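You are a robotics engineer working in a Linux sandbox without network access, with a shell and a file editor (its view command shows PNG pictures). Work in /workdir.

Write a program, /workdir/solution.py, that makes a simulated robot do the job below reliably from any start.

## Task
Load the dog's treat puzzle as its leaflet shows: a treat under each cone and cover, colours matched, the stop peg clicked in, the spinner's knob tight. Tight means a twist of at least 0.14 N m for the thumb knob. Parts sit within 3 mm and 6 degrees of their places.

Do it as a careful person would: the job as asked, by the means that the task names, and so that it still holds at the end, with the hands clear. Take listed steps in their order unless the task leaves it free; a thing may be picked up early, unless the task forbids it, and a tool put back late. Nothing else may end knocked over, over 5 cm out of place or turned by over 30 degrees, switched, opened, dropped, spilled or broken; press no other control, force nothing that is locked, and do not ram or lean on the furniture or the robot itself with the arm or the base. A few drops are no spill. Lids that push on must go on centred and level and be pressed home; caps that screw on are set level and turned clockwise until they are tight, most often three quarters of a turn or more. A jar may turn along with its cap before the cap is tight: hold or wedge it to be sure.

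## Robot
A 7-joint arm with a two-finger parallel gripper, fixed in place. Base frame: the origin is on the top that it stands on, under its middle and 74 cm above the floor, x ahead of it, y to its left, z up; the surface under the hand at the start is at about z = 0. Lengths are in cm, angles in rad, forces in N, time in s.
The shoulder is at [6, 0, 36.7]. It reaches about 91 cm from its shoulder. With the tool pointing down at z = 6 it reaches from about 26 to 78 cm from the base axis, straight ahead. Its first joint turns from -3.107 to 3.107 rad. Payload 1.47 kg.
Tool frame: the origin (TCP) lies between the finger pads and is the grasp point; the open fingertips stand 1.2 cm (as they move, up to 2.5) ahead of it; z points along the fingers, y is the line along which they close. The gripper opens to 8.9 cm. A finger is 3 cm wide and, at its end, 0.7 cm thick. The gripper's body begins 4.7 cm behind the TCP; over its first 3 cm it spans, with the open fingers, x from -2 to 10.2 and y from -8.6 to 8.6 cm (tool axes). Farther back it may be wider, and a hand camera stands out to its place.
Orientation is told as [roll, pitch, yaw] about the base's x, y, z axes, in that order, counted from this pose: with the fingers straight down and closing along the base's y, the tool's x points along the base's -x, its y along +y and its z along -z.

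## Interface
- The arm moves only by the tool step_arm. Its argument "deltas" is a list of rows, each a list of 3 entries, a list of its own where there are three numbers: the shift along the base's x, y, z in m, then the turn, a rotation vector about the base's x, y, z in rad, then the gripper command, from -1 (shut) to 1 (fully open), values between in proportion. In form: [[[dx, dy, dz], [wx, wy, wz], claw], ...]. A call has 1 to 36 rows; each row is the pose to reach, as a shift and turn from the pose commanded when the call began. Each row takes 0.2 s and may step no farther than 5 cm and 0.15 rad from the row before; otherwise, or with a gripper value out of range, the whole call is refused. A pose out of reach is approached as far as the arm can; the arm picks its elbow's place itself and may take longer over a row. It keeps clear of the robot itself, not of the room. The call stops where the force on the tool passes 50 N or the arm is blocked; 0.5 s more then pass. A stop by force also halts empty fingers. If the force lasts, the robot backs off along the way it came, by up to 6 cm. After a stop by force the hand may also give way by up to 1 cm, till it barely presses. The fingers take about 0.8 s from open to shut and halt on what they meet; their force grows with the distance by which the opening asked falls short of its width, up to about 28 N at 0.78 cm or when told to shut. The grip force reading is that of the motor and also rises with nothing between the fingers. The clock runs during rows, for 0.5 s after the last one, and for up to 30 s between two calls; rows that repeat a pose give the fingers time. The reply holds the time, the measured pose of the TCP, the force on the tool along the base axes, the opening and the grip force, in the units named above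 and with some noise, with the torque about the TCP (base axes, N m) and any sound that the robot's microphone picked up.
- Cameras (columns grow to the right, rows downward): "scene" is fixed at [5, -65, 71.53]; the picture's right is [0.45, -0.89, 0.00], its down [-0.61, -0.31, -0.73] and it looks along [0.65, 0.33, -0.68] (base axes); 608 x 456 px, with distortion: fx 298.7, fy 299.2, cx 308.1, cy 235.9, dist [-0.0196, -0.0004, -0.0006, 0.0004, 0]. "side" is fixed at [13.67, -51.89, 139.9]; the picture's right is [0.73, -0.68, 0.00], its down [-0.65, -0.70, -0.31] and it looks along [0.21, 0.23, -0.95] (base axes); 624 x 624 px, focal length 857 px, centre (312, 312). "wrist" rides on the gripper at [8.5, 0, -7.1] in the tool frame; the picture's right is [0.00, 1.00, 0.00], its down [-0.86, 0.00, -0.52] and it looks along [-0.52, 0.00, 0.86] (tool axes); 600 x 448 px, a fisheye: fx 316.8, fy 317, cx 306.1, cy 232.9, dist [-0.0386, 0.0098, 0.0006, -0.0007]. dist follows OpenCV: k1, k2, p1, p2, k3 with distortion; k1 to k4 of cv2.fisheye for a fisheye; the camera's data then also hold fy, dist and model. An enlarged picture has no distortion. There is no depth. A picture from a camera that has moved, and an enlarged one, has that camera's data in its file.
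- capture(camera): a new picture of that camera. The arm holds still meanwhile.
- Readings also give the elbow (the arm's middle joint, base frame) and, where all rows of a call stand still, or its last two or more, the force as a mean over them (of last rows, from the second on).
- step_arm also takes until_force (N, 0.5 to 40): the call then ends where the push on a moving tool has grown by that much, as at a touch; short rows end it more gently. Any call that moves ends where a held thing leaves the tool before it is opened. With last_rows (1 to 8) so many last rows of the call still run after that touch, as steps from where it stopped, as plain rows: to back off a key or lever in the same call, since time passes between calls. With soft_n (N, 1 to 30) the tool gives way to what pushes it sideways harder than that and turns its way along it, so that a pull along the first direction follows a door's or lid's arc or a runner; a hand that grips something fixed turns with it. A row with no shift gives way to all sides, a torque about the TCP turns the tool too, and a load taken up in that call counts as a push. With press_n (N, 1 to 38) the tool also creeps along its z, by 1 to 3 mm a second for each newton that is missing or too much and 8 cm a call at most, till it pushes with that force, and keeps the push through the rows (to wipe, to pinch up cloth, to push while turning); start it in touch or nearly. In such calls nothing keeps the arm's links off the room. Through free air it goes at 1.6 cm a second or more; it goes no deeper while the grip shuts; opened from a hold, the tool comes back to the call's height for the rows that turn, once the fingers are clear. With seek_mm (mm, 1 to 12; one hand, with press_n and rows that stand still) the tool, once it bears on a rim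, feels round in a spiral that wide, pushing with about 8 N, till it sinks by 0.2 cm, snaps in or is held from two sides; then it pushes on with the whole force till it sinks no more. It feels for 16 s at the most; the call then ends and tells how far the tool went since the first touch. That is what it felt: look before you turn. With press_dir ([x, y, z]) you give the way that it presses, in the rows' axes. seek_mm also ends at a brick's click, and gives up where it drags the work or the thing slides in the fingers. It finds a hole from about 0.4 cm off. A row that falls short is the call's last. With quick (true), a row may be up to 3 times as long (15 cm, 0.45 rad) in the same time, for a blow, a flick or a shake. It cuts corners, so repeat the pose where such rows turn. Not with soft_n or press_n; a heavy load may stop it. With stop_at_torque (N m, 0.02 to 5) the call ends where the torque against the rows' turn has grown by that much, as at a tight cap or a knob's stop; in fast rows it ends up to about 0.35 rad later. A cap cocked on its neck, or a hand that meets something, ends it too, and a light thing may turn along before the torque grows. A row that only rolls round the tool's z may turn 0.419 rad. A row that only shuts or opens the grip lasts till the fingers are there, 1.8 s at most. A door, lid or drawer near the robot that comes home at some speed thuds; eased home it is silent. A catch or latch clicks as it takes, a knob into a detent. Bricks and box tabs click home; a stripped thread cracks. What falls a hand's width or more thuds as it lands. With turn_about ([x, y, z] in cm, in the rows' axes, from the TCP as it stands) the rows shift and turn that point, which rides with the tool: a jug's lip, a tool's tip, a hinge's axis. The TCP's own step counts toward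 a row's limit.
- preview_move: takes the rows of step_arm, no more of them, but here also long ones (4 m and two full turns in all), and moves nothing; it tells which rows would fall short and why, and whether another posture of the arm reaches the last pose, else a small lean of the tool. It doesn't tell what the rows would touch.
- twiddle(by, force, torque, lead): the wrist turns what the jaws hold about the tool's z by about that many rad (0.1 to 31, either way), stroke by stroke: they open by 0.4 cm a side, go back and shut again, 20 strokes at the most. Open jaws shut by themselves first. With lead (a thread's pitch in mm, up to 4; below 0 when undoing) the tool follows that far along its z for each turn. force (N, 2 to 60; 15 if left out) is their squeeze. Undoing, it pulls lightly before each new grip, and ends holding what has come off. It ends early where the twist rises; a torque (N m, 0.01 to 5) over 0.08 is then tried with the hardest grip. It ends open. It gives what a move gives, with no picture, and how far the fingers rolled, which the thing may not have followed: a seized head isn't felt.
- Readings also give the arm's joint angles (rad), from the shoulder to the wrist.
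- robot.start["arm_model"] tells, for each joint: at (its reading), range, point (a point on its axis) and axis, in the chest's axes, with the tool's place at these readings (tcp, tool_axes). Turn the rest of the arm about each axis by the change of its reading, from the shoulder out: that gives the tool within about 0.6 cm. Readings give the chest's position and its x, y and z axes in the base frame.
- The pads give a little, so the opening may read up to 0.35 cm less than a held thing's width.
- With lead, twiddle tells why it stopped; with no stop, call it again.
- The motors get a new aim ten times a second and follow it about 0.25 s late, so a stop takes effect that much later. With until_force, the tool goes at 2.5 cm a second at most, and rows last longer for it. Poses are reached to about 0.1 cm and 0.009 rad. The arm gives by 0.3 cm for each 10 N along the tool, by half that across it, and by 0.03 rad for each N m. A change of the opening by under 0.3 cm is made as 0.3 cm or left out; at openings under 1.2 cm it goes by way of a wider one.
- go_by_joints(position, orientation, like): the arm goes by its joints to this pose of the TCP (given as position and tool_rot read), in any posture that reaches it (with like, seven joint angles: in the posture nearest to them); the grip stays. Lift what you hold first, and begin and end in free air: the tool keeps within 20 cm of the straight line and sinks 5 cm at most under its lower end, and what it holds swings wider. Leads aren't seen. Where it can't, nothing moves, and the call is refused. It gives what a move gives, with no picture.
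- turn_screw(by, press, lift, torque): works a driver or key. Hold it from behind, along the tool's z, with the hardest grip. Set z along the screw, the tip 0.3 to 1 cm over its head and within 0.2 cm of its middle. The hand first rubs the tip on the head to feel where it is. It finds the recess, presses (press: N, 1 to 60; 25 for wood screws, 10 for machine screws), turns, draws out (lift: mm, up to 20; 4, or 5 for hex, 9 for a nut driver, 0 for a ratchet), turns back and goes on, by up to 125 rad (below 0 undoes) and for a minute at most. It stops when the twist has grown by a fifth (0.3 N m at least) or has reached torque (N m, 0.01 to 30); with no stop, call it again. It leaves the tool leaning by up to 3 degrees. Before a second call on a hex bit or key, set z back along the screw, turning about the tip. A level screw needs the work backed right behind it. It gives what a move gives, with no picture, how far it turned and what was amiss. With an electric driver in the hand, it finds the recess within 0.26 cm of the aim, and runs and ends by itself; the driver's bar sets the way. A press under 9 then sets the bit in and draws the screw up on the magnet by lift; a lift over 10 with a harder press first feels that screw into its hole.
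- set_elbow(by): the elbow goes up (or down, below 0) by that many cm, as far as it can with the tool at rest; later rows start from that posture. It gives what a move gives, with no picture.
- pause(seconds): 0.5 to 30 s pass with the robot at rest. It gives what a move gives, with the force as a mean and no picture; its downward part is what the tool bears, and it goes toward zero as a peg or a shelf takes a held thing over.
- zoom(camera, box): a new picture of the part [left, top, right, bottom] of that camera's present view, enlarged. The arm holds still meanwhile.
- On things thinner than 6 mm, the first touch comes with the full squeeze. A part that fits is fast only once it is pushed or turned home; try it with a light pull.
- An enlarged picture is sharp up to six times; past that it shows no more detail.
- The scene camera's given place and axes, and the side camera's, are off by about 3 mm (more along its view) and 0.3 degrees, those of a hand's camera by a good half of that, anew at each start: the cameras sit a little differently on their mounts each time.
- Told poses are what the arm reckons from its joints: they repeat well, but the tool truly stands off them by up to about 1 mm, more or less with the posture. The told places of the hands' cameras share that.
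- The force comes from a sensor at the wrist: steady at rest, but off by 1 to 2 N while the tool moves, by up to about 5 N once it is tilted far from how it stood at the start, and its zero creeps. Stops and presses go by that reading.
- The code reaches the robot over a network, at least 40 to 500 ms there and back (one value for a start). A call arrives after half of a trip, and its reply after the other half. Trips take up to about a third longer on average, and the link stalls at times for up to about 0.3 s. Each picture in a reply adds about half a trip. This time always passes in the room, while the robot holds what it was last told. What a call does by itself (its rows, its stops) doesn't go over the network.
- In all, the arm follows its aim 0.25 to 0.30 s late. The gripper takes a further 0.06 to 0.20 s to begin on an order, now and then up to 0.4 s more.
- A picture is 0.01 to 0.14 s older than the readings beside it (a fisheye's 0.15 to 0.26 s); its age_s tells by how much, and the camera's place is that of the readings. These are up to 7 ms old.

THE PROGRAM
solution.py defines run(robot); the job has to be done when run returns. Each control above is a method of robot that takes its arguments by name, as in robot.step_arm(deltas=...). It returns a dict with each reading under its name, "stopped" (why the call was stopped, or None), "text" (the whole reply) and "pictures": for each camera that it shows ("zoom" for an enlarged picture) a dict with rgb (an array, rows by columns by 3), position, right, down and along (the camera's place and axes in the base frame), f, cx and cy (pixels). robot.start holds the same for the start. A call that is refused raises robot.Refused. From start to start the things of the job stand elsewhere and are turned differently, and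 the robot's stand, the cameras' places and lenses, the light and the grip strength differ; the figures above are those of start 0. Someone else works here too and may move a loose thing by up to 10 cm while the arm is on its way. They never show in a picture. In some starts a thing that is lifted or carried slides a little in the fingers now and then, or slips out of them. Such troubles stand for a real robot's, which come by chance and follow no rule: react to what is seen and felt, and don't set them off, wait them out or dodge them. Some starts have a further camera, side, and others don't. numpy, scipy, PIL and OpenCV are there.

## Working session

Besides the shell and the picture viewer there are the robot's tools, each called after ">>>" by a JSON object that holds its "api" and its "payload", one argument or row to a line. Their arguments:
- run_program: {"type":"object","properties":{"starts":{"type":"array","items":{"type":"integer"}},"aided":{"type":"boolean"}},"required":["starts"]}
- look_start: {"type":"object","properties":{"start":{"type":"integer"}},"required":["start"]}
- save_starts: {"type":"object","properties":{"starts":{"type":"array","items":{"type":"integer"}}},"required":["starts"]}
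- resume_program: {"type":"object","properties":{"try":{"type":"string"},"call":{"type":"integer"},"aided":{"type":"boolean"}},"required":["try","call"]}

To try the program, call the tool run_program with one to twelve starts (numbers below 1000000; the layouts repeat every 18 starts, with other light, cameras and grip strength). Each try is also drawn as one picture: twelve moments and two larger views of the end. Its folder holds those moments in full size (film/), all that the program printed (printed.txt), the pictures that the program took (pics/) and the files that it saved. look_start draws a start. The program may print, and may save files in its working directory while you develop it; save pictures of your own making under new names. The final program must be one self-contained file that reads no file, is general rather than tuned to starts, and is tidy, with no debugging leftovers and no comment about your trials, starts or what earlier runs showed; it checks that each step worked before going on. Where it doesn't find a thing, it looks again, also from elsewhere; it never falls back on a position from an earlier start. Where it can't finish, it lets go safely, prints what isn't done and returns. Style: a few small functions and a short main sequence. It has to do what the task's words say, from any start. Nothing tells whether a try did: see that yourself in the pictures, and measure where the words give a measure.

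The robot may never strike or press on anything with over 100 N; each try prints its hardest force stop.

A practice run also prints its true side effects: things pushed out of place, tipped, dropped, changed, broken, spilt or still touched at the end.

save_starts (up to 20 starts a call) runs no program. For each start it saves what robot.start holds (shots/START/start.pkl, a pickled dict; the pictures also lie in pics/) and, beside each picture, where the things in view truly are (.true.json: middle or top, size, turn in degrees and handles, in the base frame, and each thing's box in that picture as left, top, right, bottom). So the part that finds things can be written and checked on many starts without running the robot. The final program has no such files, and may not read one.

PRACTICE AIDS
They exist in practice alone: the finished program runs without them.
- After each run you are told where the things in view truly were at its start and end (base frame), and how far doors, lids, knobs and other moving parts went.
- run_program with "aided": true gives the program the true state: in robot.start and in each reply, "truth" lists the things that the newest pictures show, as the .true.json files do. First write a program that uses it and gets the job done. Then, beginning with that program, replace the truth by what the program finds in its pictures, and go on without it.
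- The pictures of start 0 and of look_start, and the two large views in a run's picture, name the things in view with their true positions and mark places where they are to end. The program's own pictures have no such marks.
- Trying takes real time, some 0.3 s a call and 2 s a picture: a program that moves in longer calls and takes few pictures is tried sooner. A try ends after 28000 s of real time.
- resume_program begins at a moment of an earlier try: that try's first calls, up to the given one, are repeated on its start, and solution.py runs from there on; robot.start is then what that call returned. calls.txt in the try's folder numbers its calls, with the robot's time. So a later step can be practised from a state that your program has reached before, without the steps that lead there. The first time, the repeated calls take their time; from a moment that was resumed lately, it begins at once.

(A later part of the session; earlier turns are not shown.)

```bash
cd /workdir; sed -n 1,330p src/5_job.py
```

```text
# ---------------------------------------------------------------- looking about

SEARCH = [(26, 0), (-26, 0), (0, 0), (24, -18), (-24, -18), (0, -22), (42, 0), (-42, 0), (28, 18), (-28, 18)]  # board frame


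class Scout:
    """The hand, what it holds and what its camera has told of the table."""

    def __init__(self, robot):
        self.robot, self.hand, self.scene = robot, Hand(robot), Scene()
        self.load = None  # the held thing, with its pose in the tool frame
        self.lost = {}  # where a kind of part went missing

    def grips(self, kind):
        return kind.width - kind.squeeze + 0.08 < self.hand.gap < kind.width + 0.5 and self.hand.reply["grasp_force"] > 1.5

    def feel_load(self):
        if self.load and not self.grips(self.load.kind):
            kind, self.load = self.load.kind, None
            self.lost[kind] = self.hand.pose[:3, 3]
            raise Trouble(f"the {kind.name} slipped out of the fingers")

    def travel(self, goal):
        hand = self.hand
        for wound in (2.7 if self.load else 1.45, 2.7, np.inf):
            way = self.scene.route(hand, goal, self.load, wound)
            if way is None:
                self.regroup(goal)
            else:
                hand.follow(way)
            self.feel_load()
            if hand.at(goal, 0.6):
                return
        raise Trouble("the arm did not get to its goal")

    def regroup(self, goal):
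        """Go high up, and there into the posture from which the arm comes down to this goal with ease."""
        hand, scene = self.hand, self.scene
        above = [0 if scene.board is None else posture(scene.board)[0], 42, 35]
        turns = product((hand.posture[3], 0, -1.5, 1.5), (hand.posture[4], 0), [0])
        ways = (scene.route(hand, pose_at([*above, *turn]), self.load) for turn in turns)
        way = next(filter(None, ways), None)
        if way is None or not hand.follow(way):
            raise Trouble("there is no free way for the arm")
        rise = sweep([posture(goal), np.append(above, posture(goal)[3:])]) or [goal]
        hand.swing(rise[-1], trace(easy_joints(goal[None])[0], [rise])[0][-1])

    def look_at(self, point, distance, heading=0.0, lean=0.45):
        self.travel(self.scene.viewpoint(point, distance, self.hand.gap, heading, lean))
        return self.hand.look()

    def on_board(self, spots):
        return list(apply(self.scene.board, [[*spot, BOARD_TOP] for spot in spots]))

    def find_the_board(self, views, bearings):
        """Find the board in these pictures, or else from high up at these bearings."""
        while views or bearings:
            if not views:
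                self.travel(pose_at([bearings.pop(0), 42, 33, 0, -0.5, 0]))
                views = [self.hand.look()]
            board = find_board(views.pop(0))
            if board is not None:
                self.scene.board = board
                return
        raise Trouble("the board was not found")

    def survey(self):
        """Find the board, the leaflet and the parts, and how the camera sits on the hand."""
        hand, scene, start = self.hand, self.scene, self.robot.start
        views = [View(start["pictures"]["scene"]), hand.view(start)]
        hand.straight(raised(hand.pose, max(0, 33 - hand.pose[2, 3])))
        self.find_the_board(views, [hand.posture[0], 0, -0.6, 0.6])
        views = [self.look_at(point, 40) for point in self.on_board([(0, 3), (27, 0), (-27, 0)])]
        scene.board = fit(views, BOARD_MODEL, scene.board, ON_TABLE, (1.5, 0.8, 0.4)).pose
        scene.leaflet = find_leaflet(views, scene.board).pose
        close = [self.look_at(self.on_board([(0, 0)])[0], 24, heading, 0) for heading in (-1.6, 0, 1.6)]
        hand.mount, scene.board = calibrate(close, scene.board)
        for view in views:
            view.pose = view.told @ hand.mount
            self.notice(view)
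        for heading, point in product((-1.2, 1.2), self.on_board(SEARCH[:2])):
            if any(scene.lacks(kind) for kind in KINDS):
                self.notice(self.look_at(point, 32, heading, 0.15))
        scene.homes = [thing.pose[:3, 3] for thing in scene.loose]

    def notice(self, view):
        """Bring the list of things that stand on the table up to date with a picture."""
        scene = self.scene
        fixed = [apply(scene.board, solid.points) for solid in BOARD_SOLIDS] + [STAND[0].points, apply(scene.leaflet, EASEL)]
        fixed += [body for thing in scene.things() if thing.pose[2, 3] > 0.5 for body in thing.bodies()]
        covered = view.hidden | view.paint(fixed, 0.2)

        def plain(kind, pose):
            pixels = view.project(apply(pose, kind.points))
            return np.mean(view.lookup(covered, pixels, True)) < 0.2 and view.scale(pose[:3, 3]) > 5.5

        scene.loose = [thing for thing in scene.loose
                       if not plain(thing.kind, thing.pose) or has_colour(view, thing.kind, thing.pose)]
        for kind in KINDS:
            for found in detect(view, kind, covered):
                x, y, _ = apply(inv(scene.board), found.pose[:3, 3])[0]
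                if abs(x) < 58 and abs(y) < 40 and plain(kind, found.pose):
                    scene.add(Thing(kind, found.pose, (0.15 - found.error) * min(view.scale(found.pose[:3, 3]), 8)))

    def inspect(self, kind, point):
        """Look from three sides for a part near this point, however it lies."""
        hand, scene, point = self.hand, self.scene, np.append(point[:2], 2.0)
        self.travel(raised(hand.pose, 1))
        hand.set_gap(FULL_GAP)
        known = [body for thing in scene.things() if thing.kind is kind for body in thing.bodies()]
        views = [self.look_at(point, 26, heading, lean) for heading, lean in ((-1.2, 0.1), (1.2, 0.1), (0, 1.0))]
        for view in views:
            self.notice(view)
        known += [body for thing in scene.things() if thing.kind is not kind for body in thing.bodies()]
        known += [apply(scene.board, solid.points) for solid in RING_SOLIDS.get(kind.colour, []) + PATCHES.get(kind.colour, [])]
        views = [view.without([*known, apply(scene.leaflet, EASEL)], 0.2) for view in views]
        pose = find_anyhow(views, kind, point, scene.floor)
        if pose is not None:
            scene.add(Thing(kind, pose, SURE))

    def locate(self, kind):
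        """The loose parts of this kind, the best seen first; looks for one that went missing, or if none is known."""
        points = self.on_board(SEARCH)
        if kind in self.lost:
            last_seen = self.lost.pop(kind)
            self.inspect(kind, last_seen)
            points.sort(key=lambda point: np.linalg.norm(point - last_seen))
        while not (things := [thing for thing in self.scene.loose if thing.kind is kind]):
            if not points:
                raise Trouble(f"no {kind.name} was found")
            self.inspect(kind, points.pop(0))
        return sorted(things, key=lambda thing: -thing.quality)

    def miss(self, thing):
        self.scene.loose = [other for other in self.scene.loose if other is not thing]
        self.lost[thing.kind] = thing.middle()

    def measure(self, view, thing, share=0.0):
        """The pose of a thing in a close view, or None if it isn't about where it should be, or less than this
        share of its outline is seen."""
        kind, eye, board = thing.kind, view.pose[:3, 3], self.scene.board
        nearer = [body for other in self.scene.things() if apart(other.pose, thing.pose) > 1 for body in other.bodies()
                  if np.linalg.norm(other.middle() - eye) < np.linalg.norm(thing.middle() - eye)]
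        on_board = self.scene.floor(kind, thing.pose[:3, 3]) > 0
        view = view.without(nearer + [apply(board, solid.points) for solid in RAILS + ([] if on_board else [SLAB])])
        sunk = max(0, BOARD_TOP - thing.pose[2, 3]) if on_board and tilt_of(thing.pose) < UPRIGHT else 0
        ring = [apply(board, solid.points) for solid in RING_SOLIDS.get(kind.colour, [])
                if apart(board @ frame(*solid.at), thing.pose) < 0.7]
        turns = (0, np.pi / 2) if kind in COVERS and thing.quality < SURE else (0,)
        found = min((fit_part([view], kind, thing.pose @ frame(yaw=turn), sunk, ring) for turn in turns),
                    key=lambda found: found.error)
        return found.pose if found.shows(kind) and found.share > share and has_colour(view, kind, found.pose) else None

    def check_board(self, view, part):
        """Place the board anew by a close view that also shows this part; finds it again if it has been moved."""
        view = view.without([body for thing in [*self.scene.things(), part] for body in thing.bodies()])
        found = fit([view], BOARD_MODEL, self.scene.board, (0.3, 0.3, 0.03, 0, 0, 0.015), (0.8, 0.4, 0.2, 0.12))
        if found.share > 0.5 and found.hits > 30:
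            self.scene.board = frame(*found.pose[:2, 3], 0, yaw_of(found.pose))
            return True
        self.find_the_board([], [posture(self.scene.board)[0] + turn for turn in (0, 0.4, -0.4)])
        return False

    def sight(self, goal, share=0.0):
        """The pose of a part that stands at or near its goal, or None if three close looks don't show it."""
        for heading in (None, 1.6, -1.6):
            point = apply(self.scene.board, goal.middle())[0]
            view = self.look_at(point, 20, heading, 0 if goal.kind in CONES else 0.5)
            if self.check_board(view, Thing(goal.kind, self.scene.board @ goal.pose)):
                seen = self.measure(view, Thing(goal.kind, self.scene.board @ goal.pose, SURE), share)
                if seen is not None:
                    return seen
        return None

    def confirm(self, goal, slack=(0.4, 0.4, 0.06)):
        """See that a part sits at its goal, within this slack along the board's x and y and in its turn; gives its pose."""
        seen, wanted = self.sight(goal), self.scene.board @ goal.pose
        if seen is None:
            self.miss(Thing(goal.kind, wanted))
        elif np.any(np.abs([*(inv(wanted) @ seen)[:2, 3], yaw_of(inv(wanted) @ seen)]) > slack):
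            self.scene.add(Thing(goal.kind, seen, SURE))
        else:
            return seen
        raise Trouble(f"the {goal.kind.name} is not in its place")

    def started(self, goal, reach=(0.7, 0.7)):
        """The loose part that already stands at this goal, within that reach along the board's x and y, or None."""
        if self.scene.lacks(goal.kind) and (seen := self.sight(goal, 0.87)) is not None:
            self.scene.add(Thing(goal.kind, seen, SURE))
            self.lost.pop(goal.kind, None)
        for thing in self.locate(goal.kind):
            spot = apply(inv(self.scene.board @ goal.pose), thing.pose[:3, 3])[0]
            if tilt_of(thing.pose) < UPRIGHT and np.all(abs(spot[:2]) < reach):
                return thing
        return None


# ---------------------------------------------------------------- handling

class Worker(Scout):
    def reach_for(self, thing, grasp):
        """Put the open fingers round a thing; tells whether that worked, and else backs off."""
        if grasp is None:
            self.miss(thing)
            raise Trouble(f"there is no way to grip the {thing.kind.name}")
        hand, planned, grip = self.hand, thing.pose, inv(thing.pose) @ grasp
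        hand.set_gap(thing.kind.width + OPEN)
        self.travel(backed(grasp, APPROACH))
        seen = self.measure(hand.look(), thing)
        if seen is None:
            self.miss(thing)
            return False
        thing.pose, thing.quality = seen, SURE
        if apart(planned, seen) > 1.2 or np.linalg.norm(offset(planned, seen)[1]) > 0.3:
            return False
        grasp = seen @ grip
        hand.straight(backed(grasp, 4.5))
        hand.weigh()
        if hand.straight(grasp, 0.5, until_force=4):
            return True
        hand.straight(backed(grasp, APPROACH))
        self.miss(thing)
        return False

    def grip(self, thing, grasp):
        """Close the fingers on a thing; tells whether they hold it, and else backs off."""
        hand, kind, planned = self.hand, thing.kind, thing.pose
        if not self.reach_for(thing, grasp):
            return False
        hand.set_gap(kind.width - kind.squeeze)
        if not self.grips(kind):
            hand.set_gap(kind.width + OPEN)
            hand.straight(backed(hand.pose, APPROACH))
            self.miss(thing)
            return False
        self.load = Thing(kind, inv(grasp) @ planned)  # the fingers centre it between them
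        self.load.pose[[0, 2], 3] = (inv(hand.pose) @ thing.pose)[[0, 2], 3]
        self.scene.loose.remove(thing)
        return True

    def lift(self, goal):
        """Lift the load to this tool pose; it is let go if it sticks or slips."""
        hand = self.hand
        if not hand.straight(goal, 0.4, until_force=7 + np.clip(hand.borne(), 0, 20)) or not self.grips(self.load.kind):
            self.miss(self.let_go())

    def pick(self, thing, grasp):
        """Take a thing up: along its own axis if it may stand in a hole or on the post."""
        if self.grip(thing, grasp):
            on_board = self.scene.floor(thing.kind, thing.middle()) > 0
            axis = thing.pose[:3, 2] if tilt_of(thing.pose) < 0.8 else np.array([0, 0, 1])
            self.lift(shifted(self.hand.pose, LIFT * axis) if on_board else backed(self.hand.pose, LIFT))
        return self.load is not None

    def bring(self, places, hover):
        """Hold the load over the handiest of these poses on the board, lined up by eye; gives the tool's pose for it."""
        hand, scene = self.hand, self.scene
        for _ in range(4):
            costs = scene.place_costs(scene.board @ places, inv(self.load.pose), self.load)
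            if costs.min() == np.inf:
                return None
            place = places[costs.argmin()]
            self.travel(raised(scene.board @ place @ inv(self.load.pose), hover))
            self.check_board(hand.look(), Thing(self.load.kind, hand.pose @ self.load.pose))
            tool = scene.board @ place @ inv(self.load.pose)
            if hand.at(raised(tool, hover), 0.6):
                return tool
        raise Trouble(f"the {self.load.kind.name} could not be lined up")

    def fetch(self, kind, poses, hover=2.5, steepest=np.inf):
        """Take a part and hold it over one of these poses. One that has fallen over, or that can't be gripped as it
        must be, is first stood on a handier place."""
        scene = self.scene
        places = (np.array(poses)[:, None] @ kind.turns).reshape(-1, 4, 4)
        for _ in range(8):
            if self.load:
                self.put_aside()
            things = self.locate(kind)
            grasps = ((thing, scene.grasp(thing, scene.board @ places, steepest)) for thing in things if tilt_of(thing.pose) < UPRIGHT)
            thing, grasp = next(((thing, grasp) for thing, grasp in grasps if grasp is not None), (things[0], None))
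            if grasp is None:
                self.pick(thing, scene.any_grasp(thing))
            elif self.pick(thing, grasp) and (tool := self.bring(places, hover)) is not None:
                return tool
        raise Trouble(f"the {kind.name} could not be picked up")

    def take(self, goal, hover, steepest=np.inf):
        """Hold a part at or over its goal; gives the tool's pose for the seated part."""
        scene = self.scene
        thing = self.started(goal)
        if thing is None:
            return self.fetch(goal.kind, [goal.pose], hover, steepest)
        if not self.grip(thing, scene.grasp(thing, thing.pose[None], steepest)):
            raise Trouble(f"the {goal.kind.name} could not be gripped again")
        seats = scene.board @ goal.pose @ goal.kind.turns
        return min(seats, key=lambda seat: abs(wrap(yaw_of(seat) - yaw_of(thing.pose)))) @ inv(self.load.pose)

    def insert(self, tool, start, rim):
        """Set the load in its hole or on its post; it is felt in if it bears higher than `rim` over its seat."""
        if self.lower(tool, start) > rim:
            self.hand.follow([self.hand.pose] * 8, press_n=8, press_dir=[0, 0, -1], seek_mm=3)
            self.feel_load()

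    def lower(self, tool, start=1.2, end=-0.3):
        """Bring the tool down until it touches; gives its height over that pose."""
        hand = self.hand
        hand.straight(raised(tool, min(start, hand.pose[2, 3] - tool[2, 3])), 1.0)
        self.feel_load()
        hand.weigh()
        hand.straight(raised(tool, end), 0.15, until_force=3)
        self.feel_load()
        return hand.pose[2, 3] - tool[2, 3]

    def let_go(self):
        """Open the fingers and lift them clear; gives the thing as it was left."""
        hand, kind = self.hand, self.load.kind
        thing = Thing(kind, hand.pose @ self.load.pose, SURE)
        hand.set_gap(kind.width + LET_GO)
        self.load = None
        hand.straight(raised(hand.pose, 5))
        return thing

    def set_down(self, tool):
        """Put the load on a flat place; gives it as it was left."""
        self.lower(tool, end=-0.5)
        thing = self.let_go()
        if tilt_of(thing.pose) < UPRIGHT:
            point = thing.middle()
```

```bash
cd /workdir; sed -n 331,500p src/5_job.py; cat src/dbg.py src/x_drop.py src/x_res.py src/x_t.py; cat tools/vw.py tools/rs.sh tools/lg.sh tools/ed.py
```

```text
            thing.pose = frame(*point[:2], self.scene.floor(thing.kind, point), yaw_of(thing.pose))
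            self.scene.loose.append(thing)
        else:
            self.miss(thing)
        return thing

    def put_aside(self):
        tool = self.scene.rest(self.load)
        self.travel(raised(tool, 2.5))
        self.set_down(tool)

    def free_the_hand(self):
        """Put down what the hand still holds."""
        if self.load:
            self.lift(raised(self.hand.pose, LIFT))
        if self.load:
            self.put_aside()

    def touch(self, tool):
        """Set the shut fingertips down softly at this pose; gives their height over it."""
        hand = self.hand
        hand.set_gap(0)
        self.travel(raised(tool, 4))
        hand.straight(raised(tool, 1.8))
        hand.straight(raised(tool, 0.7), 0.15, until_force=2)
        hand.weigh()
        if hand.at(raised(tool, 0.7), 0.2):
            hand.straight(raised(tool, -0.3), 0.028, until_force=1.5)
        return hand.pose[2, 3] - tool[2, 3]


# ---------------------------------------------------------------- the steps

DROPS = (1.6, 1.9, 2.2, 2.5, 2.8, 3.1, 3.8)  # from which a treat may fall into its well
IN_A_WELL = [(lean, 1.2 * lean) for lean in (0, -0.07, -0.14, -0.2, -0.27)]  # stances of the shut fingers
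ON_THE_PEG = [(lean, 1.4 * np.sign(lean)) for lean in (0, -0.25, 0.25, -0.5, 0.5)]


def drop_treat(worker, goal):
    """Let a treat go as deep in its well as the fingers allow, and draw it to the middle with their tips."""
    hand, scene = worker.hand, worker.scene
    if fallen_in := worker.started(goal):
        scene.loose.remove(fallen_in)
    else:
        worker.lower(worker.fetch(TREAT, [raised(goal.pose, drop) for drop in DROPS], 3.0), end=0)
        worker.let_go()
    for _ in range(4):
        seen, well = worker.confirm(goal, 0.9), scene.board @ goal.pose
        stroke = unit(well[:3, 3] - seen[:3, 3]) * min(apart(seen, well), 0.4)
        top = well[:3, 3] + [0, 0, TREAT.height]
        if apart(seen, well) < 0.2 or (tool := scene.touch_pose(top - stroke / 2, IN_A_WELL, unit(stroke))) is None:
            return
        if worker.touch(tool) < 0.2:
            hand.push(3)
            hand.follow([shifted(hand.pose, stroke * k / 5) for k in (1, 2, 3, 4, 5, 5)])
        hand.straight(raised(hand.pose, 5))


def slide_cover(worker, goal):
    """Lay a cover before the channel's mouth and push it in, loose between the fingers so that the rails guide it."""
    hand, scene, kind = worker.hand, worker.scene, goal.kind
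    thing = (worker.started(goal, (MOUTH[0] - 1.5 - goal.pose[0, 3], 0.5))
             or worker.set_down(worker.fetch(kind, [frame(*MOUTH, BOARD_TOP)])))
    slots = scene.board @ goal.pose @ kind.turns
    if not worker.reach_for(thing, scene.grasp(thing, slots, headings=[np.pi / 2])):
        raise Trouble(f"the {kind.name} could not be reached")
    hand.set_gap(kind.width + 0.5)
    slot = min(slots, key=lambda slot: abs(wrap(yaw_of(slot) - yaw_of(thing.pose))))
    play = unit(slot[:3, 3] - thing.pose[:3, 3]) * (hand.gap - 2.05) / 2
    hand.straight(shifted(slot @ inv(thing.pose) @ hand.pose, play), 0.5, until_force=3)
    hand.set_gap(kind.width + 1.3)
    hand.straight(raised(hand.pose, 5))
    scene.loose.remove(thing)
    worker.confirm(goal, (0.22, 0.6, 0.15))


def press_peg(worker, peg):
    """Press on the top of a peg that stands at its hole; tells whether it is then home."""
    hand, scene = worker.hand, worker.scene
    scene.loose.remove(peg)
    home = frame(*peg.pose[:2, 3], PEG_FLOOR)
    tool, height = scene.touch_pose(raised(home, PEG.height)[:3, 3], ON_THE_PEG), 0.4
    if tool is not None:
        if worker.touch(tool) < 0.7:
            hand.press_home(tool[2, 3] - 0.2, hand.pose)
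        height = hand.pose[2, 3] - tool[2, 3]
        hand.straight(raised(hand.pose, 5))
    if "snap" in hand.heard or height < 0.15:
        return True
    scene.loose.append(Thing(PEG, raised(home, height), SURE))
    return False


def click_peg(worker, goal):
    """Feel the peg into its hole and press it until it snaps in: on its top, if the grip isn't firm enough."""
    hand = worker.hand
    if "snap" not in hand.heard and not ((peg := worker.started(goal)) and press_peg(worker, peg)):
        tool = worker.fetch(PEG, [goal.pose], 3.2)
        worker.insert(tool, 2.0, 0.3)
        hand.press_home(tool[2, 3] + 0.1)
        worker.let_go()
        if "snap" not in hand.heard:
            worker.lost[PEG] = hand.pose[:3, 3]
            raise Trouble("the stop peg has not clicked in")
    worker.confirm(goal)


def seat(worker, goal):
    """Stand a cone in its ring, or the spinner on its post."""
    hover = 4.5 if goal.kind is BONE else 2.8
    tool = worker.take(goal, hover)
    worker.insert(tool, hover - 1.2, 0.4)
    if worker.hand.pose[2, 3] > tool[2, 3] + 0.7:
        raise Trouble(f"the {goal.kind.name} did not go down to its seat")
    worker.let_go()
    worker.confirm(goal)


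def screw_knob(worker, goal):
    """Set the knob on the thread and turn it until the twist asked for is reached."""
    hand = worker.hand
    tool = worker.take(goal, 3.2, steepest=0)
    worker.insert(tool, 2.0, 0.86)
    for _ in range(5):
        stop = hand.read(worker.robot.twiddle(by=31, lead=1.25, torque=0.18))["stopped"]
        if stop:
            break
    tight = "torque asked for" in str(stop) and hand.pose[2, 3] < tool[2, 3] + 0.7
    thing = worker.let_go()
    if not tight:
        worker.miss(thing)
        raise Trouble("the thumb knob did not get tight")
    worker.confirm(goal)


STEPS = [(drop_treat, Thing(TREAT, frame(*well, WELL_FLOOR))) for well in WELLS]
STEPS += [(slide_cover, Thing(kind, frame(*SLOTS[kind.colour], BOARD_TOP))) for kind in COVERS]
STEPS += [(click_peg, Thing(PEG, frame(*PEG_HOLE, PEG_FLOOR)))]
STEPS += [(seat, Thing(kind, frame(*RINGS[kind.colour], BOARD_TOP))) for kind in CONES]
STEPS += [(seat, Thing(BONE, frame(*POST, BOARD_TOP))), (screw_knob, Thing(KNOB, frame(*POST, POST_SHOULDER)))]


def carry_out(worker, action, goal):
    for attempts_left in reversed(range(6)):
        try:
            worker.free_the_hand()
            action(worker, goal)
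            return worker.scene.fitted.append(goal)
        except (Trouble, worker.robot.Refused) as trouble:
            if not attempts_left:
                raise
            print(f"Trying again: {trouble}.")


def run(robot):
    worker, steps = Worker(robot), list(STEPS)
    try:
        worker.survey()
        while steps:
            carry_out(worker, *steps[0])
            steps.pop(0)
    except (Trouble, robot.Refused) as trouble:
        print(f"Stopped: {trouble}. Not in place: {', '.join(goal.kind.name for _, goal in steps)}.")
        with suppress(Trouble, robot.Refused):
            worker.free_the_hand()
    worker.hand.straight(raised(worker.hand.pose, 8))


# ================================================================ development only
import functools, pickle, time, traceback
np.set_printoptions(precision=2, suppress=True, linewidth=200)
NAME={'treat':'liver treat','cover':'sliding cover','peg':'stop peg','cone':'wooden cone','spinner':'bone spinner','knob':'thumb knob'}
DBG=dict(n=0,calls=-1,W=None,T=None,log=open('log.txt','w'),q=open('q.txt','w'))
def log(*a): print(f"[{DBG['calls']}]",*a,file=DBG['log'],flush=True)
_print=print
def print(*a,**k):
    if 'file' not in k: _print(f"[{DBG['calls']}] !!!",*a,file=DBG['log'],flush=True)
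    _print(*a,**k)
def _truth(name,pose):
    T=[t for t in (DBG['T'] or []) if t['name']==name]
    return min(T,key=lambda t:np.hypot(*(pose[:2,3]-t['centre'][:2])),default=None)
def _vs(kind,pose):
    t=_truth(NAME[kind.name.split()[-1]],pose)
    if t is None: return ''
    c=apply(pose,[0,0,kind.height/2])[0]
    return f" err {c-t['centre']}"+(f" yaw {np.degrees(wrap(yaw_of(pose)-np.radians(t['yaw']),np.pi)):.1f}" if kind.symmetry==2 else '')+(f" TILT {t['tilt']}" if t['tilt']>1 else '')
def _board(pose):
    t=_truth('puzzle board',pose)
    return '' if t is None else f" err {pose[:2,3]-t['centre'][:2]} {np.degrees(wrap(yaw_of(pose)-np.radians(t['yaw']))):.1f}"
def _wrap(cls,name,after):
    if not hasattr(cls,name): return
    f=getattr(cls,name)
    @functools.wraps(f)
    def g(self,*a,**k):
        pre=self.load.pose.copy() if getattr(self,'load',None) else None
        DBG['fits']=[]
        try: r=f(self,*a,**k)
        except Trouble as e:
            if not getattr(e,'seen',0): log(f"{name} TROUBLE {e} {_fits()}")
            e.seen=1; raise
        m=after(self,r,a,pre)
        if m: log(f"{name}: {m}")
        return r
    setattr(cls,name,g)
_fit=fit
def fit(*a,**k):
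    r=_fit(*a,**k); DBG.setdefault('fits',[]).append(r); return r
def _fits(): return ''.join(f'(n{r.hits} s{r.share:.2f} e{r.error:.3f})' for r in DBG.get('fits',[])[-3:])
_read=Hand.read
def _r(self,reply):
    DBG['calls']+=1
    extra=[l.split(';')[0] for l in reply['text'].split('\n') if l.split(':')[0] not in ('time','position','tool_rot','contact_force','moment','finger_gap','grasp_force','joint angles','elbow','chest position','chest axes','mean force','stops so far',"joints allow a turn about the tool's z of") and not l.startswith(('stops so far','hardest press')) and not reply.get('pictures')]
    if extra: log("  >",' | '.join(extra).replace('the force on the tool changed by as much as was asked','touch')[:300],'F',reply['contact_force'],'M',reply['moment'],'gap',reply['finger_gap'])
    r=_read(self,reply); _print(DBG['calls'],reply['time'],*np.round(self.posture,2),*reply['joint angles'],*reply['elbow'],file=DBG['q'],flush=True); return r
Hand.read=_r
_view=Hand.view
def _v(self,reply):
    if reply is not self.robot.start: DBG['calls']+=1
    DBG['T']=reply.get('truth'); return _view(self,reply)
Hand.view=_v
_look=Hand.look
def _l(self):
    v=_look(self); W=DBG['W']; s=W.scene
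    pickle.dump(dict(picture={k:x for k,x in v.picture.items()},tool=self.pose,gap=self.gap,mount=self.mount,truth=DBG['T'],board=s.board,leaflet=s.leaflet,
        loose=[(KINDS.index(t.kind),t.pose) for t in s.loose],fitted=[(KINDS.index(t.kind),t.pose) for t in s.fitted],load=W.load and (KINDS.index(W.load.kind),W.load.pose)),open(f"v{DBG['calls']:03d}.pkl",'wb'))
    return v
Hand.look=_l
_init=Worker.__init__
def _i(self,robot): DBG['W']=self; _init(self,robot)
Worker.__init__=_i
def _d(a,b):
    return f"{b[:3,3]-a[:3,3]} {np.degrees(Rotation.from_matrix(b[:3,:3]@a[:3,:3].T).as_rotvec())}"
def _result(s,goal):
    t=_truth(NAME[goal.kind.name.split()[-1]],s.scene.board@goal.pose); b=_truth('puzzle board',s.scene.board)
    if t is None or b is None: return f'{goal.kind.name} no truth'
    B=frame(*b['centre'][:2],0,np.radians(b['yaw'])); d=apply(inv(B),t['centre'])[0]-goal.pose[:3,3]-[0,0,goal.kind.height/2]
    yaw=wrap(t['yaw']-b['yaw'],180)*(goal.kind.symmetry==2)
    return f"RESULT {goal.kind.name} {d} yaw {yaw:.0f} tilt {t['tilt']} t={s.hand.reply['time']}"+(' BAD' if np.linalg.norm(d)>.3 or abs(yaw)>4 or t['tilt']>4 else '')
_wrap(Worker,'survey',lambda s,r,a,p:f"mount {_d(np.eye(4),s.hand.mount)} board{_board(s.scene.board)} leaflet {s.scene.leaflet[:2,3]} {np.degrees(yaw_of(s.scene.leaflet)):.0f}\n"+'\n'.join(f"    {t.kind.name} {t.pose[:2,3]} {t.quality:.1f}{_vs(t.kind,t.pose)}" for t in s.scene.loose))
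_wrap(Worker,'measure',lambda s,r,a,p:f"{a[1].kind.name} {'MISSING' if r is None else ''} {_fits()}{_vs(a[1].kind,a[1].pose if r is None else r)}")
_wrap(Worker,'check_board',lambda s,r,a,p:f"{r} {_fits()}{_board(s.scene.board)}")
_wrap(Worker,'touch',lambda s,r,a,p:f"{r:.2f} F {np.array(s.hand.reply['contact_force'])-s.hand.unloaded} psi {posture(a[0])[3]:.1f} lean {-np.degrees(posture(a[0])[4]):.0f}")
_wrap(Worker,'grip',lambda s,r,a,p:f"{a[0].kind.name} {r} gap {s.hand.gap} f {s.hand.reply['grasp_force']} r{posture(a[1])[1]:.0f} psi {posture(a[1])[3]:.1f} lean {-np.degrees(posture(a[1])[4]):.0f} t={s.hand.reply['time']}")
_wrap(Worker,'lower',lambda s,r,a,p:f"{r:.2f} (tool z {a[0][2,3]:.1f})")
_wrap(Worker,'confirm',lambda s,r,a,p:f'seen {(inv(s.scene.board@a[0].pose)@r)[:2,3]} '+_result(s,a[0]))
_wrap(Worker,'inspect',lambda s,r,a,p:f"{a[0].name} at {a[1][:2]} {_fits()} known "+' ; '.join(f"{t.middle()} q{t.quality:.1f} tilt {np.degrees(tilt_of(t.pose)):.0f}{_vs(t.kind,t.pose)}" for t in s.scene.loose if t.kind is a[0])+f" truth {[(t['centre'],t['tilt']) for t in DBG['T'] or [] if t['name']==NAME[a[0].name.split()[-1]] and np.hypot(*(a[1][:2]-t['centre'][:2]))<15]}")
_wrap(Worker,'put_aside',lambda s,r,a,p:f'ASIDE {s.hand.posture}')
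_wrap(Hand,'push',lambda s,r,a,p:f"{a[0]:.0f} at {s.pose[:3,3]} F {s.reply['contact_force']}")
_wrap(Worker,'regroup',lambda s,r,a,p:f"unflip for {posture(a[0])} {'LOADED' if s.load else ''} q {s.hand.joints}")
_follow=Hand.follow
def _f(self,poses,**o):
    q0=self.joints; t0=self.reply['time']; q=trace(q0,[poses])[0]; r=_follow(self,poses,**o); m=leeway(q,np.array(poses)).min()
    if r and len(poses)>1 and 'press_n' not in o and (abs(q[-1]-self.joints).max()>.15 or m<.05): log(f'ODD joints: leeway {m:.2f} step {abs(np.diff(q,axis=0)).max():.2f} rows {len(poses)} took {self.reply["time"]-t0:.1f} r {self.posture[1]:.0f} from {q0} expected {q[-1]} got {self.joints}')
    return r
Hand.follow=_f
_run=run
def run(robot):
    t=time.process_time()
    try: _run(robot)
    except Exception: print(traceback.format_exc())
    log(f'cpu {time.process_time()-t:.0f}')

# fault injection: every part is dropped once, over its goal or on the way
_seed=None
def _rng(w):
    global _seed
    if _seed is None: _seed=np.random.default_rng(int(abs(w.robot.start['position'][0]*100+w.robot.start['joint angles'][0]*1000))+SALT)
    return _seed
DROPPED=set(); SALT=0; SHARE=0.6
_bring=Worker.bring
def _drop(w,why):
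    h=w.hand; k=w.load.kind; log(f'INJECT {why} {k.name} at {apply(inv(w.scene.board),(h.pose@w.load.pose)[:3,3])[0]}')
    h.set_gap(k.width+0.7); h.set_gap(k.width-k.squeeze); w.feel_load()
def _b(self,places,hover):
    step=len(self.scene.fitted); rng=_rng(self); h=self.hand
    first=step not in DROPPED; DROPPED.add(step); mode=rng.random() if first and rng.random()<(SHARE if step>4 else SHARE/2) else None
    if mode is not None and mode<.4:
        costs=self.scene.place_costs(self.scene.board@places,inv(self.load.pose),self.load)
        way=self.scene.route(h,raised(self.scene.board@places[costs.argmin()]@inv(self.load.pose),hover),self.load)
        if way: h.follow(way[:max(2,int(len(way)*rng.uniform(.45,.95)))]); _drop(self,'way')
    tool=_bring(self,places,hover)
    if mode is not None and tool is not None:
        h.straight(shifted(h.pose,[*rng.normal(0,.35,2),-rng.uniform(0,1.2)])); _drop(self,'goal')
    return tool
Worker.bring=_b

def restore(robot,path,steps_done=None):
    d=pickle.load(open(path,'rb')); w=Worker(robot); s=w.scene; w.hand.mount=d['mount']; s.board=d['board']; s.leaflet=d['leaflet']
    s.loose=[Thing(KINDS[k],p,1) for k,p in d['loose']]; s.fitted=[Thing(KINDS[k],p) for k,p in d['fitted']]
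    if steps_done: s.fitted=[g for _,g in STEPS[:steps_done]]
    first=sorted(glob.glob(os.path.dirname(path)+'/v*.pkl'))
    s.homes=[p[:3,3] for k,p in max((pickle.load(open(f,'rb'))['loose'] for f in first[:12]),key=len)]
    if d['load']: w.load=Thing(KINDS[d['load'][0]],d['load'][1]); k=w.load.kind; w.hand.claw=2*(k.width-k.squeeze)/FULL_GAP-1
    else: w.hand.claw=2*w.hand.gap/FULL_GAP-1
    return w
import glob,os

def run(robot):
    w=restore(robot,'/workdir/runs/030_start11/v249.pkl',11)
    f=Hand.follow
    def follow(self,poses,**o):
        if len(poses)>6 and not o:
            for i in range(0,len(poses),4):
                if not f(self,poses[i:i+4]): return False
            return True
        return f(self,poses,**o)
    Hand.follow=follow
    carry_out(w,*STEPS[11])
"""vw.py run call[:half]...: crop round the grip, with the true outlines"""
import sys,pickle,glob; sys.path[:0]=['/workdir','/workdir/tools']
from main import *; from PIL import Image
NAME={'treat':'liver treat','cover':'sliding cover','peg':'stop peg','cone':'wooden cone','spinner':'bone spinner','knob':'thumb knob'}
def load(run,n):
    run,_,st=str(run).partition('.'); d=pickle.load(open(glob.glob(f'/workdir/runs/{int(run):03d}_start{st or "*"}/v{int(n):03d}.pkl')[0],'rb')); return d,view_of(d)
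def view_of(d):
    v=View(d['picture']); v.pose=v.told@d['mount']; v.hidden|=v.paint(hand_bodies(d['tool'],d['gap']),.1); return v
def tpose(t): return frame(*t['centre'][:2],t['foot_top_z'][0],np.radians(t['yaw']))
def draw(d,v,half=110,size=440,at=(306,265),extra=(),truth=True):
    k=size/2/half; x0,y0=at[0]-half,at[1]-half
    M=np.array([[k,0,-k*x0+(k-1)/2],[0,k,-k*y0+(k-1)/2]]); im=cv2.warpAffine((255*(v.picture['rgb']/255)**.75).astype(np.uint8),M,(size,size),flags=cv2.INTER_CUBIC)
    def dots(px,c):
        for p in px@M[:,:2].T+M[:,2]:
            if abs(p).max()<5000: cv2.circle(im,tuple(np.rint(p).astype(int)),0 if len(px)>300 else 1,c,-1)
    for c in cv2.findContours(v.hidden.astype(np.uint8),cv2.RETR_LIST,cv2.CHAIN_APPROX_NONE)[0]: dots(c[::3,0].astype(float),(0,200,255))
    items=list(extra)
    for t in (d['truth'] or []) if truth else []:
        for kd in KINDS:
            if NAME[kd.name.split()[-1]]==t['name']: items.append((kd.solids,tpose(t),(0,255,0))); break
    for solids,pose,c in items:
        if (pose[:3,3]-v.pose[:3,3])@v.pose[:3,2]>2: dots(v.project(apply(pose,outline(v,[s.points for s in solids],pose,.25)[0])),c)
    return im
def sheet(ims,cols=3,out='/tmp/m.png'):
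    while len(ims)%cols: ims.append(ims[0]*0)
    Image.fromarray(np.vstack([np.hstack(ims[i:i+cols]) for i in range(0,len(ims),cols)])).save(out)
if __name__=='__main__':
    ims=[]
    for a in sys.argv[2:]:
        n,_,h=a.partition(':'); d,v=load(*n.split('/')) if '/' in n else load(sys.argv[1],n); im=draw(d,v,int(h or 110),400,(306,265) if int(h or 110)<200 else (300,224)); cv2.putText(im,n,(5,20),0,.6,(255,255,0),2); ims.append(im)
    sheet(ims,min(3,len(ims)))
def scene_of(d):
    s=Scene(); s.board=d['board']; s.leaflet=d['leaflet']; s.loose=[Thing(KINDS[k],p) for k,p in d['loose']]; s.fitted=[Thing(KINDS[k],p) for k,p in d['fitted']]; return s
np.set_printoptions(precision=2,suppress=True,linewidth=170)
#!/bin/bash
# rs.sh RUN : compact results
for d in /workdir/runs/*$1*; do echo "== $(basename $d)"; grep -E "RESULT|touch:|!!!|MISSING|False|heard|left the|INJECT|TROUBLE|unflip|ODD|leant|limit|blocked|inspect|ASIDE|twist" $d/log.txt | sed -E 's/confirm: //; s/RESULT //; s/ yaw -?0 / /; s/tilt 0 //; s/ t=[0-9.]+//; s/ +/ /g; s/ M \[.*//' | cut -c1-${W:-150} | head -${N:-60}; done
#!/bin/bash
# lg.sh RUN_startS [from [to]] : full log between calls
awk -v a=${2:-0} -v b=${3:-9999} '{ if (match($0,/^\[[0-9-]+\]/)) n=substr($0,2,RLENGTH-2)+0; if (n>=a && n<=b) print }' /workdir/runs/*$1/log.txt | grep -v "> stopped in row .*: touch" | cut -c1-200
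def sub(path,old,new):
    s=open(path).read(); assert s.count(old)==1,(path,old,s.count(old)); open(path,'w').write(s.replace(old,new))
def between(path,a,b,new):
    s=open(path).read(); i=s.index(a); j=s.index(b,i); open(path,'w').write(s[:i]+new+s[j:])
S,V,M,P,J,D=['/workdir/src/'+n+'.py' for n in '1_shapes 2_vision 3_motion 4_plan 5_job dbg'.split()]
```

```bash
cd /workdir; tools/lg.sh 034_start5 268 310; echo; tools/lg.sh 034_start1 480 535
```

```text
[273] inspect: stop peg at [35.79 14.1 ] (n85 s0.63 e0.124)(n212 s0.89 e0.049)(n242 s1.00 e0.026) known [35.98 13.8   4.32] q2.0 tilt 0 err [-0.02  0.1   0.02] truth [([36.0, 13.7, 4.3], 0)]
[276] measure: stop peg  (n79 s1.00 e0.030) err [0.05 0.09 0.02]
[279] grip: stop peg True gap 2.68 f 24.4 r33 psi 0.1 lean -0 t=689.9
[282] check_board: True (n278 s0.95 e0.049) err [-0.01  0.05] -0.1
[284] lower: 1.11 (tool z 5.8)
[285]   > the tool went since the first touch: [0.31, -0.41, -0.27] | stopped in row 8: it sank and bears again, or is held from two sides F [1.1, -4.7, 3.9] M [-0.08, -0.17, -0.01] gap 2.68
[286] push: 6 at [36.82 16.36  6.57] F [0.3, -2.7, 5.1]
[287] push: 9 at [36.82 16.37  6.53] F [-1.5, -1.2, 7.8]
[288] push: 12 at [36.83 16.38  6.48] F [-3.2, -2.6, 14.3]
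[289] push: 15 at [36.82 16.37  6.47] F [-1.5, -2.2, 13.3]
[290] push: 18 at [36.82 16.38  6.4 ] F [-4.5, -1.9, 20.9]
[291] push: 21 at [36.81 16.37  6.4 ] F [-2.6, -1.0, 17.7]
[292] push: 24 at [36.82 16.32  6.35] F [-2.9, -3.4, 26.1]
[293] push: 27 at [36.81 16.32  6.34] F [-2.3, -1.0, 24.9]
[294] push: 30 at [36.79 16.3   6.19] F [-3.4, -1.6, 28.5]
[295] push: 33 at [36.83 16.32  6.01] F [-1.7, -1.8, 29.8]
[296] push: 36 at [36.79 16.31  5.75] F [-1.2, -1.2, 30.5]
[297] push: 22 at [36.79 16.31  5.74] F [1.9, 0.4, 19.7]
[298] push: 12 at [36.79 16.31  5.75] F [3.1, 3.7, 8.1]
[299] push: 1 at [36.78 16.31  5.9 ] F [4.6, 1.5, 3.9]
[301] !!! Trying again: the stop peg has not clicked in.
[303] check_board: True (n548 s0.99 e0.038) err [ 0.01 -0.01] 0.0
[303] measure: stop peg MISSING (n32 s0.57 e0.139) err [-0.94  1.75 -0.98] TILT 90
[305] regroup: unflip for [ 0.41 35.03 12.72  1.7  -0.52  0.  ]  q [ 0.04 -0.05  0.07  2.07  0.5   1.36 -2.12]
[307] check_board: True (n266 s0.80 e0.063) err [-0.01  0.09] -0.4
[307] measure: stop peg MISSING (n29 s0.52 e0.161) err [-0.94  1.91 -0.98] TILT 90
[309] regroup: unflip for [ 0.6  35.1  12.72 -1.7  -0.52  0.  ]  q [ 0.75 -0.05 -0.12  2.07 -0.5   1.36  2.12]

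[481] check_board: True (n232 s0.94 e0.047) err [-0.15  0.15] 0.2
[481] measure: blue cone  (n129 s0.95 e0.041) err [-0.08  0.01  0.02]
[481] confirm: seen [0.02 0.03] RESULT blue cone [-0.14 -0.07 -0.02] yaw -0 tilt 0 t=1028.9
[484] measure: red cone  (n114 s0.96 e0.043) err [-0.14  0.    0.  ]
[487] grip: red cone True gap 2.71 f 22.8 r36 psi -0.0 lean -0 t=1039.5
[490] check_board: True (n289 s0.86 e0.072) err [-0.09  0.1 ] 0.4
[491] INJECT goal red cone at [-11.89   6.53   4.56]
[493]   > stopped in row 1: the held thing left the tool F [0.7, -0.1, 0.9] M [0.0, 0.11, 0.01] gap 1.85
[493] !!! Trying again: the red cone slipped out of the fingers.
[495] check_board: True (n280 s0.86 e0.058) err [-0.11  0.06] 0.4
[495] measure: red cone MISSING (n107 s0.83 e0.072) err [-0.24  0.31 -0.28] TILT 14
[497] check_board: True (n166 s0.90 e0.052) err [-0.21  0.11] -0.0
[497] measure: red cone MISSING (n104 s0.79 e0.080) err [-0.25  0.29 -0.28] TILT 14
[500] check_board: True (n244 s0.96 e0.031) err [-0.03  0.1 ] 0.4
[500] measure: red cone MISSING (n110 s0.79 e0.074) err [-0.15  0.34 -0.28] TILT 14
[508] inspect: red cone at [ 29.38 -31.67] (n12 s0.04 e0.287)(n59 s0.35 e0.206)(n47 s0.27 e0.224) known  truth [([29.8, -32.2, 5.6], 14), ([28.6, -40.8, 5.3], 0), ([23.7, -35.8, 5.3], 0)]
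[517] inspect: red cone at [ 21.57 -42.5 ] (n65 s0.44 e0.185)(n51 s0.37 e0.200)(n71 s0.35 e0.207) known [ 29.91 -32.33   5.32] q2.0 tilt 0 err [ 0.11 -0.13 -0.28] TILT 14 truth [([29.8, -32.2, 5.6], 1
[520] measure: red cone  (n117 s0.99 e0.027) err [ 0.04 -0.15 -0.28] TILT 14
[523] grip: red cone True gap 2.77 f 24.0 r40 psi -0.1 lean -0 t=1113.1
[525] lower: 0.24 (tool z 8.4)
[529] check_board: True (n279 s0.88 e0.055) err [-0.1  0.1] 0.3
[529] measure: red cone  (n104 s0.75 e0.088) err [-0.32  0.66 -0.28] TILT 26
[529] confirm: seen [-0.03 -0.02] RESULT red cone [0.46 0.21 0.28] yaw -0 tilt 26 t=1120.0 BAD
[532] measure: spinner  (n148 s0.98 e0.035) err [-0.06  0.12  0.  ] yaw 0.2
[535] grip: spinner True gap 3.07 f 27.2 r72 psi -0.1 lean 8 t=1131.0
```

```bash
cd /workdir; grep -hE -A3 "lower: .*" runs/03[2-4]_*/log.txt | grep -B1 -A2 -iE "felt|seek|sank|spiral|held from" | cut -c1-330 | head -60; ls runs | tail -30 | tr '\n' ' '
```

```text
[29] lower: 1.38 (tool z 5.5)
[30]   > the tool went since the first touch: [-0.1, 0.05, -0.04] | stopped in row 8: it sank and bears again, or is held from two sides F [0.7, -1.2, -0.1] M [0.05, -0.01, 0.12] gap 3.09
[38] unflip: q [-0.29 -0.5  -0.01  2.64 -0.01  0.51  0.  ]
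[42] check_board: True (n268 s0.89 e0.055) err [-0.02 -0.06] -0.3
--
[183] lower: 0.49 (tool z 8.4)
[184]   > the tool went since the first touch: [-0.13, 0.1, -0.54] | stopped in row 8: it sank and bears again, or is held from two sides F [0.3, -1.1, 0.0] M [0.03, 0.03, 0.01] gap 2.75
[188] check_board: True (n443 s0.92 e0.049) err [0.02 0.02] -0.6
[188] measure: purple cone  (n136 s0.93 e0.058) err [-0.05 -0.    0.02]
--
[225] lower: 0.51 (tool z 8.3)
[226]   > the tool went since the first touch: [-0.03, 0.01, -0.53] | stopped in row 8: it sank and bears again, or is held from two sides F [0.2, -0.7, 0.1] M [0.15, 0.07, 0.02] gap 2.75
[230] check_board: True (n267 s0.81 e0.079) err [ 0.02 -0.02] -0.6
[230] measure: red cone  (n133 s0.97 e0.032) err [0.01 0.04 0.02]
--
[242] lower: 1.47 (tool z 5.9)
[243]   > the tool went since the first touch: [0.0, -0.02, -1.4] | stopped in row 8: it sank and bears again, or is held from two sides F [-0.2, -0.6, -0.6] M [0.09, 0.02, 0.06] gap 3.0
[248] check_board: True (n287 s0.93 e0.045) err [-0.05 -0.07] -0.5
[248] measure: spinner  (n126 s0.98 e0.034) err [0.08 0.05 0.02] yaw 0.1
--
[156] lower: 1.14 (tool z 5.7)
[157]   > the tool went since the first touch: [-0.05, -0.25, -0.3] | stopped in row 8: it sank and bears again, or is held from two sides F [0.2, -0.1, 2.8] M [-0.06, 0.03, -0.01] gap 2.67
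[158] push: 6 at [22.55  7.71  6.45] F [-0.1, -1.1, 6.4]
[159] push: 9 at [22.52  7.71  6.35] F [-0.5, -1.8, 9.7]
--
[244] lower: 1.55 (tool z 5.8)
[245]   > the tool went since the first touch: [-0.22, 0.22, -0.11] | stopped in row 8: it sank and bears again, or is held from two sides F [-0.1, -0.4, 1.5] M [-0.05, 0.02, 0.02] gap 3.07
[247] ODD joints: leeway 0.00 from [ 0.82  0.26 -0.39  2.83  0.99  0.1  -2.12] expected [ 1.3  -0.15 -1.25  2.92 -0.54  0.29 -1.02] got [ 1.28 -0.14 -1.23  2.92 -0.51  0.29 -1.04]
[250] check_board: True (n93 s1.00 e0.015) err [ 0.05 -0.  ] -0.1
--
[185] lower: 1.02 (tool z 5.7)
[186]   > the tool went since the first touch: [0.03, -0.23, -0.31] | stopped in row 8: it sank and bears again, or is held from two sides F [0.7, 0.5, 1.5] M [-0.06, -0.05, 0.02] gap 2.68
[187] push: 6 at [21.33 14.43  6.17] F [-1.0, -0.9, 12.6]
[188] push: 9 at [21.33 14.43  6.17] F [-0.5, -0.6, 8.9]
--
[313] lower: 0.99 (tool z 5.7)
[314]   > the tool went since the first touch: [-0.07, -0.02, -0.62] | stopped in row 8: it sank and bears again, or is held from two sides F [0.3, 0.0, 0.5] M [-0.02, 0.02, 0.02] gap 2.69
[315] push: 6 at [ 47.7  -24.77   5.82] F [-2.7, 1.6, 6.9]
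[316] push: 9 at [ 47.69 -24.77   5.81] F [-1.2, 1.3, 7.8]
--
[578] lower: 1.06 (tool z 8.3)
[579]   > the tool went since the first touch: [0.03, 0.15, -0.34] | stopped in row 8: it sank and bears again, or is held from two sides F [1.1, -0.2, 1.1] M [0.02, 0.05, -0.01] gap 3.27
[580]   > fingers rolled: 19.024 | strokes: 7 F [0.8, 0.1, 0.1] M [-0.01, 0.13, 0.0] gap 4.85
[581]   > fingers rolled: 15.708 | strokes: 6 F [0.4, 0.0, 0.5] M [0.0, 0.05, 0.0] gap 4.85
--
[181] lower: 1.14 (tool z 5.7)
[182]   > the tool went since the first touch: [-0.1, 0.06, -0.58] | stopped in row 8: it sank and bears again, or is held from two sides F [-0.5, 0.6, 0.6] M [-0.05, -0.07, 0.0] gap 2.68
[183] push: 6 at [54.55 16.52  6.31] F [-1.9, -0.6, 5.0]
[184] push: 9 at [54.55 16.53  6.27] F [-3.9, -2.1, 8.9]
--
[205] lower: 0.55 (tool z 8.4)
[206]   > the tool went since the first touch: [-0.19, -0.04, -0.57] | stopped in row 8: it sank and bears again, or is held from two sides F [-0.5, -0.2, 0.5] M [-0.03, -0.09, 0.0] gap 2.76
[210] check_board: True (n415 s0.89 e0.036) err [-0.01  0.05] -0.6
[210] measure: purple cone  (n148 s1.00 e0.032) err [0.09 0.03 0.02]
--
[225] lower: 1.11 (tool z 5.7)
[226]   > the tool went since the first touch: [-0.04, 0.11, -0.56] | stopped in row 8: it sank and bears again, or is held from two sides F [2.4, 0.1, 0.7] M [-0.02, 0.23, 0.0] gap 2.69
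[227] push: 6 at [ 52.66 -24.18   6.24] F [-1.2, 0.7, 6.3]
[228] push: 9 at [ 52.66 -24.17   6.24] F [-0.5, 0.2, 7.6]
--
025_start8 025_start9 026_start11 026_start12 026_start13 026_start14 026_start15 026_start16 027_start0 028_start0 029_start12 029_start14 030_start11 030_start13 030_start14 030_start15 030_start16 030_start17 031_start11 032_start11 033_start11 033_start14 033_start16 033_start17 034_start0 034_start1 034_start2 034_start3 034_start4 034_start5 
```

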